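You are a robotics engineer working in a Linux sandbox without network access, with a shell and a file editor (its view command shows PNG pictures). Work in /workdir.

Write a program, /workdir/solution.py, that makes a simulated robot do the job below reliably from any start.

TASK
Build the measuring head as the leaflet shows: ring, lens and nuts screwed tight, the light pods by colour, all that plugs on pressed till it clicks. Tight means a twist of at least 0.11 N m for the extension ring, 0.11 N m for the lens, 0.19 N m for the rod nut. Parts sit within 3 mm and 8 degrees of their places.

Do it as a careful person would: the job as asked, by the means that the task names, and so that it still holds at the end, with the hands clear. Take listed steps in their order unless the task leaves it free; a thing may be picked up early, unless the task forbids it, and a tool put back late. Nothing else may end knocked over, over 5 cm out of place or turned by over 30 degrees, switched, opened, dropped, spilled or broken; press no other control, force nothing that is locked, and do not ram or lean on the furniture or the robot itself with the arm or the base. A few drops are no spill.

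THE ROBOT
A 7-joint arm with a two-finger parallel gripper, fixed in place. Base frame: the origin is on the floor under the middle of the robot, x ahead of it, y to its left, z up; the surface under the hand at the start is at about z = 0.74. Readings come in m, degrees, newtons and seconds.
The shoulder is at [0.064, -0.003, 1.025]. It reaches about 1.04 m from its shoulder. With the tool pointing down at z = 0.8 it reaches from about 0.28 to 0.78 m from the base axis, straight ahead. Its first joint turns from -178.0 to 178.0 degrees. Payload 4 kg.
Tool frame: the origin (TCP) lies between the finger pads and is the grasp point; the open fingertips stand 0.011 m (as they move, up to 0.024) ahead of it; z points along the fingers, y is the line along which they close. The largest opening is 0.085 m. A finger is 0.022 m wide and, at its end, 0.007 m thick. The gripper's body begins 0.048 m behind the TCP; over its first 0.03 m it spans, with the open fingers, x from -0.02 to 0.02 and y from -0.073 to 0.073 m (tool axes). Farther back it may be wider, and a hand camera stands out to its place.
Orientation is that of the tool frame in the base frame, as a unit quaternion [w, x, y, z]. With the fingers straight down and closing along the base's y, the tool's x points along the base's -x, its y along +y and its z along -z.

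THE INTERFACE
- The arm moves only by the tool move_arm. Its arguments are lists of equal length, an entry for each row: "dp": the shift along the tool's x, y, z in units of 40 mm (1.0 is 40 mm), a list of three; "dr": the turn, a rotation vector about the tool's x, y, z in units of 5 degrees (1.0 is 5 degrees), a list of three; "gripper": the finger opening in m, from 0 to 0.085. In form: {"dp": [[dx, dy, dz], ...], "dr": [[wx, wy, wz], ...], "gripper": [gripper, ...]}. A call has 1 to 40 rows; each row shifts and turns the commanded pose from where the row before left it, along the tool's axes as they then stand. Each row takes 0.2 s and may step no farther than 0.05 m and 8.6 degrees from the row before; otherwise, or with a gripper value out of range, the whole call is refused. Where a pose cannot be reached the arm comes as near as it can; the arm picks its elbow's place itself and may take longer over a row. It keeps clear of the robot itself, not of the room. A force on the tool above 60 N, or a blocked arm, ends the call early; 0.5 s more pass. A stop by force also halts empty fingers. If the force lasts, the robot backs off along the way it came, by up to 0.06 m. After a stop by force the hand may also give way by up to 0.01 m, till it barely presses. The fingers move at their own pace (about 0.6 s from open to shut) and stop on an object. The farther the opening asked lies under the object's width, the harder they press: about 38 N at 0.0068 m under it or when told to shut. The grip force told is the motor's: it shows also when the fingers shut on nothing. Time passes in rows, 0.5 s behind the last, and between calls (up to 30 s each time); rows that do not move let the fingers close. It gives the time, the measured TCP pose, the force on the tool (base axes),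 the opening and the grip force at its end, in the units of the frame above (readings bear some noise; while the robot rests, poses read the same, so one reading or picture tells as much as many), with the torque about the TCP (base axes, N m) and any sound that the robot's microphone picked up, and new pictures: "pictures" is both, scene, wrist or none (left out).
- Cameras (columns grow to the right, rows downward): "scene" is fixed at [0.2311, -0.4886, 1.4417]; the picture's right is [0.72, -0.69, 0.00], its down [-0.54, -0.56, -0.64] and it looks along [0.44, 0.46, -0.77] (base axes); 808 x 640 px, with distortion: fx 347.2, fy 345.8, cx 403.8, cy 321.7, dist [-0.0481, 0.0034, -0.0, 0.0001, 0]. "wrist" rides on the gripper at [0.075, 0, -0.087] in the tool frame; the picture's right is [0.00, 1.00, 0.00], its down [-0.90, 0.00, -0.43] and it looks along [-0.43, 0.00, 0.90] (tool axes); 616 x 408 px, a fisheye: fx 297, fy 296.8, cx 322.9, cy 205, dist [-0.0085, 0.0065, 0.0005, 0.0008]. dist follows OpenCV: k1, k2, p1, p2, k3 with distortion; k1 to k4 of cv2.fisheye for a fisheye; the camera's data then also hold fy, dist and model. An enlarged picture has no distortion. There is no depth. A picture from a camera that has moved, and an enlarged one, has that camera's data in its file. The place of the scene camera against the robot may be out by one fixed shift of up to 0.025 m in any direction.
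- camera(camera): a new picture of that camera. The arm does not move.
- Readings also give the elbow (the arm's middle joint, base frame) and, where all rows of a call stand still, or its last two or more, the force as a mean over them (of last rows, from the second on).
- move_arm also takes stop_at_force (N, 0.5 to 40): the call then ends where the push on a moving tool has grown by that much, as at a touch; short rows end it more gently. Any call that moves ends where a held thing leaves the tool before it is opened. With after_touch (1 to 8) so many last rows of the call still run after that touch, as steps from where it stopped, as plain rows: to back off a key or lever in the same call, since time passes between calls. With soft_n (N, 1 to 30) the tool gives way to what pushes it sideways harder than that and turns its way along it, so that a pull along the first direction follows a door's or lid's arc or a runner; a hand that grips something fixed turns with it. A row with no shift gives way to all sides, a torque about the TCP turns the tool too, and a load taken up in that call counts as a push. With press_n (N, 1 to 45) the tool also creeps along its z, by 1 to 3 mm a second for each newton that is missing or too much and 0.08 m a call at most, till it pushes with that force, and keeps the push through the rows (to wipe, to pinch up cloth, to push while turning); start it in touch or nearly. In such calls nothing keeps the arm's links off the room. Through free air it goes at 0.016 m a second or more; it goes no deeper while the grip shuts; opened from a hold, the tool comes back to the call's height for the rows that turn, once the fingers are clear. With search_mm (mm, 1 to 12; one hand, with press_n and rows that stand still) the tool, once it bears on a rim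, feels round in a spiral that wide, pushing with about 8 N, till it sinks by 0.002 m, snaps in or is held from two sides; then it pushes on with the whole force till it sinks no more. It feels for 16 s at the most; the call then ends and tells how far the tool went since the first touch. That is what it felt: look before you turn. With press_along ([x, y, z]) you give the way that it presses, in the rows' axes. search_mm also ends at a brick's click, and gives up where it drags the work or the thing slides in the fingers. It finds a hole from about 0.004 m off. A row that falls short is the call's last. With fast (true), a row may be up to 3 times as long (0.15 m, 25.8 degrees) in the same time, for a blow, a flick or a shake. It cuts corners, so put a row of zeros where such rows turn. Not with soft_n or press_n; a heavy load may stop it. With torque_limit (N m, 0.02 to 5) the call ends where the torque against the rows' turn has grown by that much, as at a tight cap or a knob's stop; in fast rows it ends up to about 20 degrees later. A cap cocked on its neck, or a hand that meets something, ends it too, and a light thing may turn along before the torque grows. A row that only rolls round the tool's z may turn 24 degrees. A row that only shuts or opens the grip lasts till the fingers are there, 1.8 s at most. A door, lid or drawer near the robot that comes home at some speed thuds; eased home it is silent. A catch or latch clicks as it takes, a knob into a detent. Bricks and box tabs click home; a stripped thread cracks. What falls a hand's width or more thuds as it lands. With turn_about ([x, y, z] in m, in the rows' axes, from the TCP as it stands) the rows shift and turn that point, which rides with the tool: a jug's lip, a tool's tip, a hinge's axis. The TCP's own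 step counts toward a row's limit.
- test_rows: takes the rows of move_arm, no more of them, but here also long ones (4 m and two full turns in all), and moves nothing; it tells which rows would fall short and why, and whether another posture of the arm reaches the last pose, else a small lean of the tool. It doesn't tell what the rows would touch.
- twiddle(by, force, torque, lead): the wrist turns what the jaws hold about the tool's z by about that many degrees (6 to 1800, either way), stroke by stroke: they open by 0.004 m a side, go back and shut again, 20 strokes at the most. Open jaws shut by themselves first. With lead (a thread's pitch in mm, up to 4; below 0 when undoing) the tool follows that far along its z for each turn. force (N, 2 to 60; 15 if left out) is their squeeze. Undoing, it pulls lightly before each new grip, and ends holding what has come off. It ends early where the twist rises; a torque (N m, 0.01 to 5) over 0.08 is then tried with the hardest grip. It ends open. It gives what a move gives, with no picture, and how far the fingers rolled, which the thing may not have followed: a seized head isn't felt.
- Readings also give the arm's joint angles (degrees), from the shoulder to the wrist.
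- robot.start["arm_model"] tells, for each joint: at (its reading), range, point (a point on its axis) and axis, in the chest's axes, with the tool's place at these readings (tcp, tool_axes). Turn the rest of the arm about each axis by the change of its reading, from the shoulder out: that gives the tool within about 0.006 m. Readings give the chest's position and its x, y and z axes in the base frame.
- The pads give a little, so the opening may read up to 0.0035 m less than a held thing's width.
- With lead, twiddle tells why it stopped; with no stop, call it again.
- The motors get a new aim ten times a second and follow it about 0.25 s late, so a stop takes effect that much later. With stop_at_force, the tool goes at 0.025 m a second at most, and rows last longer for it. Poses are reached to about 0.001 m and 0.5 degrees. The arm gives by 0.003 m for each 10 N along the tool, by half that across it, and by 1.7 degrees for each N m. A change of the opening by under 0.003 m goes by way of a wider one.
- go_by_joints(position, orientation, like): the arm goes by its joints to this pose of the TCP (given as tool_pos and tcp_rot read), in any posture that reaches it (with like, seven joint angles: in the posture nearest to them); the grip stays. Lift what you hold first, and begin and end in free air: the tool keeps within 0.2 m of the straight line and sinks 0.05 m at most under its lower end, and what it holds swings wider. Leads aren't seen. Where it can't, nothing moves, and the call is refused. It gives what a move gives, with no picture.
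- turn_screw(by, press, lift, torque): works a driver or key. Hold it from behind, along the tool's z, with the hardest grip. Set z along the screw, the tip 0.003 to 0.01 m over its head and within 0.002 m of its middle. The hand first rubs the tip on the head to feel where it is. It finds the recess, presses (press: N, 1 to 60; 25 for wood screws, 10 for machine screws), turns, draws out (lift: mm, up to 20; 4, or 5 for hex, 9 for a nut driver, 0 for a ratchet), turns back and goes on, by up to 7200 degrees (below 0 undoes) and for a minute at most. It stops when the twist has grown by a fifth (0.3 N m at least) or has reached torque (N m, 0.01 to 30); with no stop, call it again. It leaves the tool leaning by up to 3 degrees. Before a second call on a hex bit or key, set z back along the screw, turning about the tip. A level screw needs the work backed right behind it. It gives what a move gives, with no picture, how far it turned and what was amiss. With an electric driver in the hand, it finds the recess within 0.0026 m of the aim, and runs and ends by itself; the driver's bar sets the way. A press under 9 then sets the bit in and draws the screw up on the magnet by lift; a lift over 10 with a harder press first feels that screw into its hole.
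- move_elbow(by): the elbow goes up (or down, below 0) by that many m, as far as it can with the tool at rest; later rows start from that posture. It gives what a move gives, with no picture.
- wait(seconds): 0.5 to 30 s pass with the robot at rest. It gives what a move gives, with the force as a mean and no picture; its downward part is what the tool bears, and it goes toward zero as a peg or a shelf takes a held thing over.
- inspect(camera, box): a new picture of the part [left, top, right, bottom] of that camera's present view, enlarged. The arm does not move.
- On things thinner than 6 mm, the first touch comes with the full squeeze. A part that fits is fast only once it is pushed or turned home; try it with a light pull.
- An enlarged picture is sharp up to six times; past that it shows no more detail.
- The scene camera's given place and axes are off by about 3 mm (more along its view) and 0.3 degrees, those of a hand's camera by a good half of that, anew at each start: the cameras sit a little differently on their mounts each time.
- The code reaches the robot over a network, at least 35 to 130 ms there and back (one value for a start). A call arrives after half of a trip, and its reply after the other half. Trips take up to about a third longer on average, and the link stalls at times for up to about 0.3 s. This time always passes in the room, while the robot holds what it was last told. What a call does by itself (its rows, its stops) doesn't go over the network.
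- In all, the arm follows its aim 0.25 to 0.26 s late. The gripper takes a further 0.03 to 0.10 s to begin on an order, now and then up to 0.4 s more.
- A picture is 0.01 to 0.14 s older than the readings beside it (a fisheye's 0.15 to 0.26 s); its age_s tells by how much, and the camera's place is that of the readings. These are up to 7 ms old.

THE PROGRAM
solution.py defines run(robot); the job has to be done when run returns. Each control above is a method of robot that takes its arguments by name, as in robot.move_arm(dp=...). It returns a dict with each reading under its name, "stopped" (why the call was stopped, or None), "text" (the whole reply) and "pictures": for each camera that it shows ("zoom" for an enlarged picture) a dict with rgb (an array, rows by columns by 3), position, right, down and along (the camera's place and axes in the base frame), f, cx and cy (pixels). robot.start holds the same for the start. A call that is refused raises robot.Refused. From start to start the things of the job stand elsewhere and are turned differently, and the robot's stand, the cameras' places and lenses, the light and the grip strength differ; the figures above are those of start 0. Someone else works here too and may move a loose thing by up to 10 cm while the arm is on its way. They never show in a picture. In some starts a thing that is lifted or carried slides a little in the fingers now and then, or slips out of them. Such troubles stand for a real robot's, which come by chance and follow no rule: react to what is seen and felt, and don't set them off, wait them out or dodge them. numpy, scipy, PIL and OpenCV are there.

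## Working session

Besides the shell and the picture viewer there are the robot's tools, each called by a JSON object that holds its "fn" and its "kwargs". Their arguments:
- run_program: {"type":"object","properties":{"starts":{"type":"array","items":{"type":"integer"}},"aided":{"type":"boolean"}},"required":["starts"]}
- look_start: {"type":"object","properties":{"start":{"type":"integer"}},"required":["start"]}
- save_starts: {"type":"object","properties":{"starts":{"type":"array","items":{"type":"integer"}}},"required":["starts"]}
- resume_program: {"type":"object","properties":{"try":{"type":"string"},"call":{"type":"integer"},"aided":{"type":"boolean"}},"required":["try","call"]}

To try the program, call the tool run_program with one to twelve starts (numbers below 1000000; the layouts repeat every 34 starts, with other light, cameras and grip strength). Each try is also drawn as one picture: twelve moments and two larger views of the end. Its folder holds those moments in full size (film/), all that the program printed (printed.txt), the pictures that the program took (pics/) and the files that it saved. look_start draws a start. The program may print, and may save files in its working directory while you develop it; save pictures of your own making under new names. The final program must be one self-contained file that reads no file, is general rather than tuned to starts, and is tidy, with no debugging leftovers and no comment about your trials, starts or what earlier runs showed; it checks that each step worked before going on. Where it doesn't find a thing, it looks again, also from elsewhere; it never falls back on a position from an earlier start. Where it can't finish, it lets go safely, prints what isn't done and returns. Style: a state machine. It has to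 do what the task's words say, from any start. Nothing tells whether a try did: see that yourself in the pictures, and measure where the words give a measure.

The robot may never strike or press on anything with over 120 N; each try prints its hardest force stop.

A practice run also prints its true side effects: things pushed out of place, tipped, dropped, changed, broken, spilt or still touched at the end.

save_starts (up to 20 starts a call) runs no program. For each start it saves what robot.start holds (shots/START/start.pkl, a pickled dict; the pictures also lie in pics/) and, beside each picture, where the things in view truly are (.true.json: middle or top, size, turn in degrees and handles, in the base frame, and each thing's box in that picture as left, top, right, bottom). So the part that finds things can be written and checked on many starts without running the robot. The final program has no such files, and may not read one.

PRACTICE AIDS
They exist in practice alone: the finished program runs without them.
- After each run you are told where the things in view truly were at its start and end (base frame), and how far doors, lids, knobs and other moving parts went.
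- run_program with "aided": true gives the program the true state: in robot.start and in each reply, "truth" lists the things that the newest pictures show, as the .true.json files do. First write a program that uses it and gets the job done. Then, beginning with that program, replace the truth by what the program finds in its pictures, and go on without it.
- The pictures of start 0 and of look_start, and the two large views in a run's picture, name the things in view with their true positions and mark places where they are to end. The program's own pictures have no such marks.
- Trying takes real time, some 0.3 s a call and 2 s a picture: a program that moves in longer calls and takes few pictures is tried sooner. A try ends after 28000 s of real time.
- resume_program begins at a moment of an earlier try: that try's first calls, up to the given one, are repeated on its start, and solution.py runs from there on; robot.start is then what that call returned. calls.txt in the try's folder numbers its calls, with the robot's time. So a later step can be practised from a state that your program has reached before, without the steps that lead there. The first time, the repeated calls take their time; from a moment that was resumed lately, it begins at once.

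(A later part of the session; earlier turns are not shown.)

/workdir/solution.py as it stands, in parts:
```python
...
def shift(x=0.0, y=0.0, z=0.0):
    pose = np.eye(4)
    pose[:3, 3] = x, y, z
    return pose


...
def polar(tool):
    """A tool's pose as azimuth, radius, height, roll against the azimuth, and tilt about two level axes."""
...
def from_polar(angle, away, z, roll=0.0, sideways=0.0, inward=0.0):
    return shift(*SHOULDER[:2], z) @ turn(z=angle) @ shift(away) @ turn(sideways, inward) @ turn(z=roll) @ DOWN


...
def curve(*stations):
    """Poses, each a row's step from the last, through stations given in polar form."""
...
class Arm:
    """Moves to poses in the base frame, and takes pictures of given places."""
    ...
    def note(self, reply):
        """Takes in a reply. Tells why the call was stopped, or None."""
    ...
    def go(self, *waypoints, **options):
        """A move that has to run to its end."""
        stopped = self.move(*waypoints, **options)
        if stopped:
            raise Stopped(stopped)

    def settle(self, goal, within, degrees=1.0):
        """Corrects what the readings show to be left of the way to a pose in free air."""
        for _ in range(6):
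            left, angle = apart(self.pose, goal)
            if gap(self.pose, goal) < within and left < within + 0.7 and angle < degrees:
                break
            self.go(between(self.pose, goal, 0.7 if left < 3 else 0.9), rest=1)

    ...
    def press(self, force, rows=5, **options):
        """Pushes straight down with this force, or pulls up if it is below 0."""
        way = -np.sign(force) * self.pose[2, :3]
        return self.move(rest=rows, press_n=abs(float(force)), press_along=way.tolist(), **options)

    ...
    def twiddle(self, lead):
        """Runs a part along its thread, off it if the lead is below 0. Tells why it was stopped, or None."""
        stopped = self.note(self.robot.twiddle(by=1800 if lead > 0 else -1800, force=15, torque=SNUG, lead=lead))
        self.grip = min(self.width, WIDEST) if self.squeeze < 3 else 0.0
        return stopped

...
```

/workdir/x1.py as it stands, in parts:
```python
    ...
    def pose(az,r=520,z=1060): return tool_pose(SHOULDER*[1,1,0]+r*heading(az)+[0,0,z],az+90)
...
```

```bash
cd /workdir && sed -n '/INSERT camera/,$p' runs/034_start178/log.txt | cut -c1-190 | grep -v "truth pic" | head -75
```

```text
  150 c71   INSERT camera roll12 tilt0 j[52, 41, 32, 90, -25, 56, 33] e3
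  158 c79       measure_held pic35 change [-0.07  0.01  0.15] turn [-0.08  0.07  0.05] share 0.81 TRUE-EST [-0.3  0.4  0.8] tilt 1 yaw -135.0
  160 c80       move_arm {'press_n': 9.096} off [-0.3 -0.1 -0.3] F [-1.36, -1.19, 4.13] w 36.0 38.4 {'heard': 'snap'}
  161 c81       move_arm {'press_n': 1.5} off [-0.3 -0.1 -0.3] F [-1.26, -2.32, 2.12] w 36.0 37.3 
  162 c82   CHECK  e3
  164 c84       measure_seated pic36 off [-0.42  0.09 -0.29] share 0.75 TRUE-EST [-0.5 -0.2  0. ] tilt 0 yaw -135.0
  169 c86   GRASP ring mount r398 az85 z770 roll5 tilt0 e1
  173 c89       measure_resting pic38 ring moved [ 0.2  -0.33] share 0.89 TRUE-EST [ 0.4 -0.5  0. ] tilt 0 yaw 22.0
  185 c98       measure_held pic39 change [ 0.23  0.04 -0.17] turn [-0.01  0.43  0.  ] share 0.80 TRUE-EST [ 0.  -0.1  0.5] tilt 1 yaw -38.0
  185 c99   INSERT ring roll-3 tilt0 j[51, 40, 30, 90, -22, 56, 15] e1
  188 c101      measure_held pic41 change [ 0.17  0.02 -0.2 ] turn [-0.04  0.4   0.  ] share 0.79 TRUE-EST [-0.5 -0.2  0.1] tilt 1 yaw -38.0
  190 c102      move_arm {'press_n': 5.0} off [0.1 0.2 3.1] F [-1.29, -0.36, 3.33] w 31.6 37.9 
  208 c103      twiddle {'by': 1800, 'force': 15, 'torque': 0.08, 'lead': 1.0} off [0.5 0.  2.4] F [0.4, 0.9, 0.2] w 31.6 37.5 {'stopped': 'it has come off its thread and is still held', 'he
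  210 c105      measure_seated pic42 off [ 0.02  0.19 -0.68] share 0.28 TRUE-EST [ 0.5 -0.2 42. ] tilt 0 yaw 121.0
  210 c105  SEARCH ring e1
  214 c107  EXAMINE ring e1
  226 c113      identify pic46 ring lead [-168.   41.   10.] [([-166.0, 42.0, 97.0], 6, 'TRUE-EST [-2.3  1.   2.4] tilt 1 yaw -108.0')]
  226 c113  RESEAT camera roll12 tilt0 e1
  239 c115      move_arm {}  F [0.05, 0.15, -0.39] w 45.8 0.1 {'heard': 'thud'}
  246 c120      move_arm {'press_n': 6.0}  F [0.31, -0.15, 5.55] w 0.1 29.5 
  248 c121      move_arm {'press_n': 12.0}  F [-1.55, -1.14, 11.36] w 0.1 30.1 
  249 c122      move_arm {'press_n': 1.5}  F [0.59, 0.15, 4.09] w 0.1 29.0 
  250 c123      move_arm {'press_n': 1.5}  F [0.3, 0.09, 1.45] w 0.1 29.7 
  252 c124  CHOOSE  e2
  252 c124  APPROACH  e2
  256 c127      FORGET pic47 ring 0.08
  256 c127      pic47 new [('ring', [-113.0, 84.0, 16.0], 90, 0.28)] gone [] missing []
  256 c127  CHOOSE  e3
  256 c127  APPROACH  e3
  263 c130  GRASP ring stand r561 az48 z768 roll-59 tilt45 e4
  266 c132      measure_resting pic49 ring moved [ 4.06 -1.85] share 0.37 TRUE-EST [-4.6  0.4  0.3] tilt 97 yaw -99.0
  266 c132  EXAMINE ring e4
  279 c139      identify pic52 ring lead [-120.   75.   16.] ('REFUTED', [([-120.0, 74.0, 16.0], 97)])
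  279 c139  CHOOSE  e4
  279 c139  SEARCH ring e4
  292 c141  CHOOSE  e4
  292 c141  SEARCH ring e4
  298 c143  CHOOSE  e4
  298 c143  SEARCH ring e4
  301 c145  CHOOSE  e4
  301 c145  SEARCH ring e4
  304 c147  CHOOSE  e4
  304 c147  SEARCH ring e4
  308 c149  CHOOSE  e4
  308 c149  SEARCH ring e4
  311 c151  CHOOSE  e4
  311 c151  SEARCH ring e4
  314 c153  CHOOSE  e4
  314 c153  SEARCH ring e4
  320 c155  CHOOSE  e4
  320 c155  SEARCH ring e4
  325 c157  EXAMINE ring e4
  336 c163      identify pic64 ring lead [371.  93.  21.] ('REFUTED', [([-120.0, 74.0, 16.0], 97)])
  336 c163  CHOOSE  e4
  336 c163  SEARCH ring e4
  351 c165  CHOOSE  e4
  351 c165  SEARCH ring e4
  355 c167  CHOOSE  e4
  355 c167  SEARCH ring e4
  361 c169  CHOOSE  e4
  361 c169  SEARCH ring e4
  367 c171  EXAMINE ring e4
  379 c177      identify pic71 ring lead [417.  24.  23.] ('REFUTED', [([-120.0, 74.0, 16.0], 97)])
  379 c177  CHOOSE  e4
  379 c177  SEARCH ring e4
  390 c179  CHOOSE  e4
  390 c179  SEARCH ring e4
  393 c181  CHOOSE  e4
  393 c181  SEARCH ring e4
  396 c183  EXAMINE ring e4
  407 c189      identify pic77 ring lead [406.  49.  29.] ('REFUTED', [([-120.0, 74.0, 16.0], 97)])
  407 c189  CHOOSE  e4
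  407 c189  SEARCH ring e4
  417 c191  CHOOSE  e4
  417 c191  SEARCH ring e4
```

```bash
cd /workdir && grep -h "c103 " runs/034_start178/log.txt; grep -n "twiddle" runs/027_start178/log.txt | cut -c1-330 | head; grep -h "come off" runs/0*/log.txt | cut -c1-300; sed -n 100,106p runs/034_start178/calls.txt; grep -h -o "twiddle.*'stopped': '[^']*'" runs/0[23]*/log.txt | sed "s/.*'stopped'//" | sort | uniq -c; ls runs/034_start178/film runs/034_start178/pics | head -30
```

```text
  208 c103      twiddle {'by': 1800, 'force': 15, 'torque': 0.08, 'lead': 1.0} off [0.5 0.  2.4] F [0.4, 0.9, 0.2] w 31.6 37.5 {'stopped': 'it has come off its thread and is still held', 'heard': 'pop', 'fingers rolled': 200.0, 'strokes': 3}
  539 c244      measure_resting pic103 ring moved [-0.7   0.22] share 0.51 TRUE-EST [-2.4 -0.3  1. ] tilt 97 yaw -99.0
  556 c170      twiddle {'by': -1800, 'force': 15, 'torque': 0.5, 'lead': -1.0}  F [0.9, 0.2, -2.4] w 31.7 27.1 {'stopped': 'it has come off its thread and is still held', 'fingers rolled': -150.0, 'strokes': 2}
 1245 c348      twiddle {'by': -1800, 'force': 15, 'torque': 0.44, 'lead': -1.15}  F [0.6, -0.6, -0.8] w 25.2 22.0 {'stopped': 'it has come off its thread and is still held', 'fingers rolled': -540.0, 'strokes': 4}
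  208 c103      twiddle {'by': 1800, 'force': 15, 'torque': 0.08, 'lead': 1.0} off [0.5 0.  2.4] F [0.4, 0.9, 0.2] w 31.6 37.5 {'stopped': 'it has come off its thread and is still held', 'heard': 'pop', 'fingers rolled': 200.0, 'strokes': 3}
100 188.1 s move_arm
101 188.2 s inspect
102 190.4 s move_arm
103 207.8 s twiddle
104 209.8 s move_arm
105 209.8 s inspect
106 213.7 s move_arm
      3 : 'it has come off its thread and is still held'
      1 : 'the force on the tool passed its limit at 60 N (the readings are from after the stop); the commanded pose is now the measured one'
      1 : 'the grip shut on nothing'
    227 : 'the twist at the wrist rose to the torque asked for'
runs/034_start178/film:
00_0s.png
01_37s.png
02_91s.png
03_140s.png
04_179s.png
05_263s.png
06_332s.png
07_479s.png
08_604s.png
09_767s.png
10_1064s.png
11_1129s.png

runs/034_start178/pics:
000_scene.json
000_scene.png
000_wrist.json
000_wrist.png
003_zoom.json
003_zoom.png
004_zoom.json
004_zoom.png
007_zoom.json
007_zoom.png
008_zoom.json
008_zoom.png
010_zoom.json
010_zoom.png
011_zoom.json
```

```bash
cd /workdir && sed -n '/INSERT ring/,$p' runs/027_start178/log.txt | cut -c1-170 | grep -v "truth pic" | head -12; cat > x4.py <<'E'

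def run(robot):
    print(robot.start['text'][:900])
    r=robot.twiddle(by=1800,force=15,torque=0.08,lead=1.0)
    print(r['text'][:1500])
    r=robot.camera(camera='scene'); print([(t['name'],t['centre'],t['tilt'],t['yaw']) for t in r['truth'] if t['name'] in('camera','extension ring')])
E
cat x4.py > solution.py
```

```text
(no output)
```

{"fn": "resume_program", "kwargs": {"try": "034_start178", "call": 102, "aided": true}}

```text
start 178: the program ran to its end; ended at 254 s after 2 calls; force stops 0; side effects: none; picture: runs/035_start178/film.png
truly, at the start (base frame, m): spacer tube middle [0.281, 0.543, 0.785], turned -58.0 degrees; spacer tube middle [0.305, 0.504, 0.785], turned -58.0 degrees; light bridge middle [0.851, 0.07, 0.748], turned -99.0 degrees; camera middle [0.465, 0.111, 0.755], turned -151.0 degrees; extension ring middle [0.098, 0.395, 0.748], turned 22.0 degrees; lens middle [0.124, 0.575, 0.758], turned -63.0 degrees; filter middle [0.284, 0.255, 0.745], turned -29.0 degrees; line laser middle [0.201, 0.368, 0.761], turned 118.0 degrees; line laser middle [0.483, 0.323, 0.773], turned -100.0 degrees; light driver middle [0.388, 0.753, 0.749], turned -125.0 degrees; rod nut middle [0.599, 0.27, 0.747], turned -79.0 degrees; rod nut middle [0.717, 0.092, 0.747], turned 61.0 degrees; light pod middle [0.521, 0.082, 0.747], turned 38.0 degrees; light pod middle [0.473, 0.017, 0.747], turned 11.0 degrees; light pod middle [0.584, -0.058, 0.747], turned 123.0 degrees; light pod middle [0.545, -0.032, 0.747], turned -78.0 degrees
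truly, at the end (base frame, m): spacer tube middle [0.281, 0.543, 0.785], turned -58.0 degrees; spacer tube middle [0.305, 0.504, 0.785], turned -58.0 degrees; light bridge middle [0.851, 0.07, 0.748], turned -99.0 degrees; camera middle [0.486, 0.277, 0.767], turned -135.0 degrees; extension ring middle [0.486, 0.277, 0.787], turned 117.0 degrees; lens middle [0.124, 0.575, 0.758], turned -63.0 degrees; filter middle [0.284, 0.255, 0.745], turned -29.0 degrees; line laser middle [0.201, 0.368, 0.761], turned 118.0 degrees; line laser middle [0.189, 0.461, 0.761], turned -49.0 degrees; light driver middle [0.388, 0.753, 0.749], turned -125.0 degrees; rod nut middle [0.599, 0.27, 0.747], turned -79.0 degrees; rod nut middle [0.717, 0.092, 0.747], turned 61.0 degrees; light pod middle [0.521, 0.082, 0.747], turned 38.0 degrees; light pod middle [0.473, 0.017, 0.747], turned 11.0 degrees; light pod middle [0.584, -0.058, 0.747], turned 123.0 degrees; light pod middle [0.545, -0.032, 0.747], turned -78.0 degrees
time: 190.4
tool_pos: [0.4859, 0.2771, 0.8104]
tcp_rot: [-0.002, 0.966, 0.258, -0.006]
contact_force: [-1.7, -0.6, 4.8]
mean force: [-1.23, -0.26, 3.44]
wrist_torque: [0.02, 0.03, 0.03]
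width: 0.0318
gripper_force: 38.5
joint angles: [48.8, 44.2, 26.6, 91.8, -24.4, 50.5, 17.2]
elbow: [0.2599, 0.2178, 1.3242]
joints allow a turn about the tool's z of: [220.0, -220.0]
chest position: [-0.0003, 0.0, 1.0249]
chest axes: [[1.0, 0.0, 0.0001], [0.0, 1.0, 0.0001], [-0.0001, -0.0001, 1.0]]
time: 254.1
tool_pos: [0.4875, 0.2771, 0.8079]
tcp_rot: [-0.004, -0.089, 0.996, 0.008]
contact_force: [-0.4, -0.1, 0.4]
mean force: [0.06, -0.18, -0.02]
wrist_torque: [0.04, 0.0, 0.02]
width: 0.0471
gripper_force: 0.0
joint angles: [59.8, 49.8, 47.7, 92.9, -43.4, 57.5, -167.3]
elbow: [0.2313, 0.276, 1.2934]
chest position: [-0.0002, 0.0, 1.0249]
chest axes: [[1.0, 0.0, 0.0], [0.0, 1.0, 0.0], [0.0, 0.0, 1.0]]
fingers rolled: 920.0
strokes: 6
[('camera', [0.486, 0.277, 0.767], 0, -135.0), ('extension ring', [0.486, 0.277, 0.787], 0, 117.0)]
```

```bash
cd /workdir && grep -A12 "REAL POP" runs/034_start189/log.txt | cut -c1-150 | tail -8; for s in 177 183 186 189 192 197 198 200 202; do echo $s $(grep -h "torque_limit" runs/034_start$s/log.txt | sed -E "s/.*torque_limit': ([0-9.]{3,4})[0-9]*\} off (\[[^]]*\]) F (\[[^]]*\]) w ([0-9.]*) ([0-9.]*) (\{'stopped': 'stopped in row ([0-9]*))?.*/\1 row\7 g\5;/"); done; grep -h "twiddle" runs/034_start*/log.txt | sed -E "s/.*lead': ([0-9.]*).*'fingers rolled': ([0-9.-]*).*/\1 \2/" | tr '\n' ';' | cut -c1-1500; grep -h "INSERT \(ring\|lens\|nut\)" runs/034_start*/log.txt | cut -c13-100 | head -40
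```

```text
  400 c143  RESEAT camera roll17 tilt30 e0
  414 c149      move_arm {} off [ 31.4  24.3 -69.1] F [-0.38, -0.15, 0.66] w 35.9 32.0 {'heard': 'snap'}
  416 c150      move_arm {'press_n': 1.5} off [ 31.4  24.3 -69.1] F [-0.94, -0.3, 1.76] w 35.9 31.4 
  417 c151      move_arm {'press_n': 1.5} off [ 31.4  24.3 -69.1] F [-0.76, -0.61, 1.91] w 35.9 31.6 
  423 c155  GRASP driver mount r694 az64 z765 roll-34 tilt0 e2
  427 c157      measure_resting pic45 driver moved [-0.36 -0.62] share 0.59 TRUE-EST [0.3 0.1 0. ] tilt 0 yaw 121.0
  432 c161  CARRY  e2
  439 c164      measure_held pic46 change [ 0.47 -0.06 -0.48] turn [-0.17  0.47  0.14] share 0.53 TRUE-EST [ 0.4  0.2 -0.7] tilt 0 yaw 135.0
177 0.2 row8 g21.5; 0.2 row5 g22.2; 0.28 row9 g22.1; 0.28 row7 g21.9;
183 0.2 row4 g31.5; 0.2 row9 g31.7; 0.28 row14 g31.4; 0.28 row7 g32.2;
186 0.2 row7 g41.4; 0.2 row7 g41.6; 0.28 row9 g41.3; 0.28 row8 g41.9;
189 0.2 row4 g31.7; 0.2 row8 g32.0; 0.28 row6 g31.3; 0.28 row10 g31.3;
192 0.2 row8 g37.8; 0.2 row5 g37.3; 0.28 row7 g37.5; 0.28 row7 g37.5;
197 0.2 row10 g28.0; 0.2 row8 g28.2; 0.28 row7 g27.6; 0.28 row9 g27.7;
198 0.2 row8 g41.2; 0.2 row5 g40.7; 0.28 row8 g40.9; 0.28 row9 g40.9;
200 0.2 row9 g24.6; 0.2 row4 g25.3; 0.28 row8 g25.0; 0.28 row10 g25.1;
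202 0.2 row6 g27.9; 0.2 row4 g29.8; 0.28 row9 g29.9; 0.28 row9 g29.6;
1.0 930.0;1.0 119.0;1.0 930.0;1.0 119.0;1.15 920.0;1.15 900.0;1.15 322.0;1.15 920.0;1.15 900.0;1.15 322.0;1.0 200.0;1.0 910.0;1.0 142.0;1.0 900.0;1.0 151.0;1.15 890.0;1.15 900.0;1.15 373.0;1.15 890.0;1.15 900.0;1.15 321.0;1.0 920.0;1.0 136.0;1.0 910.0;1.0 144.0;1.15 910.0;1.15 900.0;1.15 322.0;1.15 890.0;1.15 900.0;1.15 322.0;1.0 920.0;1.0 144.0;1.0 920.0;1.0 120.0;1.15 910.0;1.15 900.0;1.15 322.0;1.15 910.0;1.15 900.0;1.15 322.0;1.0 900.0;1.0 143.0;1.0 900.0;1.0 144.0;1.15 900.0;1.15 900.0;1.15 322.0;1.15 900.0;1.15 900.0;1.15 322.0;1.0 920.0;1.0 119.0;1.0 920.0;1.0 143.0;1.15 910.0;1.15 900.0;1.15 332.0;1.15 910.0;1.15 900.0;1.15 322.0;1.0 940.0;1.0 119.0;1.0 940.0;1.0 119.0;1.15 930.0;1.15 900.0;1.15 296.0;1.15 930.0;1.15 900.0;1.15 322.0;1.0 920.0;1.0 134.0;1.0 920.0;1.0 143.0;1.15 920.0;1.15 900.0;1.15 322.0;1.15 900.0;1.15 910.0;1.15 322.0;1.0 930.0;1.0 113.0;1.0 920.0;1.0 144.0;1.15 920.0;1.15 900.0;1.15 322.0;1.15 910.0;1.15 900.0;1.15 322.0;
INSERT ring roll6 tilt0 j[35, 37, -5, 91, 4, 52, 3] e1
INSERT lens roll7 tilt0 j[32, 38, -10, 91, 8, 52, 0] e1
INSERT nut roll-3 tilt0 j[42, 35, -9, 88, 6, 57, -8] e1
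INSERT nut roll0 tilt0 j[26, 37, -6, 84, 4, 59, -3] e1
INSERT ring roll-3 tilt0 j[51, 40, 30, 90, -22, 56, 15] e1
INSERT ring roll1 tilt0 j[63, 52, 40, 69, -33, 69, 22] e1
INSERT lens roll1 tilt0 j[41, 49, -7, 68, 6, 63, -3] e1
INSERT nut roll-7 tilt0 j[49, 49, -8, 61, 6, 70, -11] e1
INSERT nut roll-7 tilt0 j[34, 49, -6, 61, 5, 71, -10] e1
INSERT ring roll5 tilt0 j[26, 47, 4, 72, -4, 62, 8] e1
INSERT lens roll5 tilt0 j[21, 47, -7, 71, 6, 62, 2] e1
INSERT nut roll-3 tilt0 j[30, 43, -5, 73, 4, 64, -5] e2
INSERT nut roll-3 tilt0 j[16, 51, -4, 56, 3, 73, -4] e2
INSERT ring roll3 tilt0 j[37, 40, 16, 87, -12, 55, 12] e1
INSERT lens roll2 tilt0 j[24, 40, -7, 86, 6, 54, -2] e1
INSERT nut roll-7 tilt0 j[34, 36, -4, 86, 2, 58, -9] e1
INSERT nut roll-5 tilt0 j[18, 42, -4, 75, 3, 63, -7] e1
INSERT ring roll-5 tilt0 j[50, 52, 34, 66, -28, 70, 13] e1
INSERT lens roll-5 tilt0 j[33, 50, -4, 65, 4, 66, -7] e1
INSERT nut roll2 tilt0 j[42, 48, 0, 62, 0, 70, 2] e1
INSERT nut roll2 tilt0 j[25, 53, -7, 53, 6, 75, -1] e2
INSERT ring roll2 tilt0 j[37, 40, 16, 88, -12, 54, 12] e1
INSERT lens roll3 tilt0 j[24, 40, -6, 86, 5, 54, -1] e1
INSERT nut roll-7 tilt0 j[35, 36, -3, 87, 2, 58, -8] e1
INSERT nut roll-5 tilt0 j[18, 42, -3, 75, 3, 64, -6] e3
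INSERT ring roll6 tilt0 j[10, 31, 24, 106, -17, 46, 23] e1
INSERT lens roll6 tilt0 j[-6, 30, 1, 106, -1, 44, 7] e1
INSERT nut roll-5 tilt0 j[2, 28, -4, 101, 2, 51, -7] e3
INSERT nut roll2 tilt0 j[-12, 30, 6, 98, -4, 52, 5] e1
INSERT ring roll0 tilt0 j[54, 43, 18, 81, -14, 58, 12] e1
INSERT lens roll1 tilt0 j[39, 43, -9, 80, 7, 57, -4] e1
INSERT nut roll7 tilt0 j[52, 42, -2, 75, 1, 63, 6] e1
INSERT nut roll-6 tilt0 j[32, 42, -7, 74, 5, 64, -10] e1
INSERT ring roll8 tilt0 j[32, 42, 16, 83, -12, 58, 17] e1
INSERT lens roll7 tilt0 j[19, 42, -7, 82, 6, 57, 4] e1
INSERT nut roll-1 tilt0 j[18, 39, -22, 84, 16, 60, -14] e1
INSERT nut roll-0 tilt0 j[13, 45, -4, 69, 3, 67, -2] e1
```

```bash
cd /workdir && cat > x4.py <<'E'

def run(robot):
    np.set_printoptions(suppress=True,precision=1,linewidth=200)
    class Spy:
        start=dict(robot.start); Refused=robot.Refused
        def __getattr__(s,n):
            def g(**k):
                r=getattr(robot,n)(**k); Spy.last=r
                if n!='camera': print(r['time'],n,k.get('press_n'),np.array(r['tool_pos'])*1000,r['joint angles'],r.get('mean force',r['contact_force']),r.get('heard'),r['stopped'],'w%.1f'%(1000*r['width']),r.get('fingers rolled'))
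                return r
            return g
    Spy.start['pictures']={}
    arm=Arm(Spy()); arm.grip=0; p=arm.pose.copy()
    arm.press(-3.5,rows=8); arm.go(shift(z=15)@p)
    st=polar(shift(z=15)@p); st[3]=75; arm.go(*curve(arm.station,st),rest=2)
    arm.note(arm.robot.move_elbow(by=0.2)); print(Spy.last['text'][:400])
    st[2]-=12; arm.settle(from_polar(*st),0.45); arm.press(5,rows=8)
    for i in range(3):
        if arm.twiddle(1.0): break
E
cat src/[a-h]_*.py x4.py > solution.py
```

```text
(no output)
```

{"fn": "resume_program", "kwargs": {"try": "034_start178", "call": 102, "aided": true}}

```text
start 178: the program ran to its end; ended at 290 s after 9 calls; force stops 0; side effects: none; picture: runs/036_start178/film.png
truly, at the start (base frame, m): spacer tube middle [0.281, 0.543, 0.785], turned -58.0 degrees; spacer tube middle [0.305, 0.504, 0.785], turned -58.0 degrees; light bridge middle [0.851, 0.07, 0.748], turned -99.0 degrees; camera middle [0.465, 0.111, 0.755], turned -151.0 degrees; extension ring middle [0.098, 0.395, 0.748], turned 22.0 degrees; lens middle [0.124, 0.575, 0.758], turned -63.0 degrees; filter middle [0.284, 0.255, 0.745], turned -29.0 degrees; line laser middle [0.201, 0.368, 0.761], turned 118.0 degrees; line laser middle [0.483, 0.323, 0.773], turned -100.0 degrees; light driver middle [0.388, 0.753, 0.749], turned -125.0 degrees; rod nut middle [0.599, 0.27, 0.747], turned -79.0 degrees; rod nut middle [0.717, 0.092, 0.747], turned 61.0 degrees; light pod middle [0.521, 0.082, 0.747], turned 38.0 degrees; light pod middle [0.473, 0.017, 0.747], turned 11.0 degrees; light pod middle [0.584, -0.058, 0.747], turned 123.0 degrees; light pod middle [0.545, -0.032, 0.747], turned -78.0 degrees
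truly, at the end (base frame, m): spacer tube middle [0.281, 0.543, 0.785], turned -58.0 degrees; spacer tube middle [0.305, 0.504, 0.785], turned -58.0 degrees; light bridge middle [0.851, 0.07, 0.748], turned -99.0 degrees; camera middle [0.486, 0.277, 0.767], turned -135.0 degrees; extension ring middle [0.486, 0.277, 0.786], turned 42.0 degrees; lens middle [0.124, 0.575, 0.758], turned -63.0 degrees; filter middle [0.284, 0.255, 0.745], turned -29.0 degrees; line laser middle [0.201, 0.368, 0.761], turned 118.0 degrees; line laser middle [0.189, 0.461, 0.761], turned -49.0 degrees; light driver middle [0.388, 0.753, 0.749], turned -125.0 degrees; rod nut middle [0.599, 0.27, 0.747], turned -79.0 degrees; rod nut middle [0.717, 0.092, 0.747], turned 61.0 degrees; light pod middle [0.521, 0.082, 0.747], turned 38.0 degrees; light pod middle [0.473, 0.017, 0.747], turned 11.0 degrees; light pod middle [0.584, -0.058, 0.747], turned 123.0 degrees; light pod middle [0.545, -0.032, 0.747], turned -78.0 degrees
192.6 move_arm 3.5 [486.  276.5 819.8] [48.9, 43.2, 26.9, 91.6, -23.8, 51.6, 16.7] [0.43, 0.4, -0.9] None None w31.8 None
193.4 move_arm None [485.9 277.5 824.5] [49.1, 42.9, 27.1, 91.2, -23.5, 52.4, 16.4] [0.8, 0.9, -0.6] None None w31.8 None
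196.3 move_arm None [485.7 277.  826.7] [36.1, 40.6, 5.6, 90.9, -5.3, 49.1, 79.8] [-0.06, -0.07, -0.59] None None w31.8 None
197.2 move_elbow None [485.8 276.9 826.6] [36.1, 40.6, 5.6, 90.9, -5.3, 49.1, 79.8] [-0.2, 0.6, -1.6] None None w31.8 None
time: 197.2
tool_pos: [0.4858, 0.2769, 0.8266]
tcp_rot: [-0.004, 0.587, 0.81, -0.001]
contact_force: [-0.2, 0.6, -1.6]
wrist_torque: [0.01, 0.01, 0.0]
width: 0.0318
gripper_force: 37.7
joint angles: [36.1, 40.6, 5.6, 90.9, -5.3, 49.1, 79.8]
elbow: [0.286, 0.1568, 1.344]
out of reach, approached as far as the arm can: row 1
chest position: [-0.0002, 0.0, 1.0249]
chest axes: [[1.0, 0.0, 0.0], [0.0, 
198.2 move_arm None [485.7 277.  813.8] [36.0, 41.9, 5.4, 91.3, -5.3, 47.6, 79.8] [0.2, -0.4, -0.6] None None w31.8 None
200.3 move_arm 5.0 [486.5 277.  810.4] [35.9, 42.2, 5.2, 91.4, -5.3, 47.1, 79.8] [-0.53, -0.23, 3.06] pop None w31.8 None
265.5 twiddle None [487.2 277.6 809.3] [60.2, 49.9, 48.0, 92.5, -42.9, 58.0, -169.7] [0.03, -0.07, 0.04] None None w47.7 1000.0
289.6 twiddle None [486.4 277.4 810.2] [45.1, 43.0, 20.7, 92.3, -20.0, 48.4, -81.7] [0.09, -0.06, -0.05] None the twist at the wrist rose to the torque asked for w47.4 61.0
```

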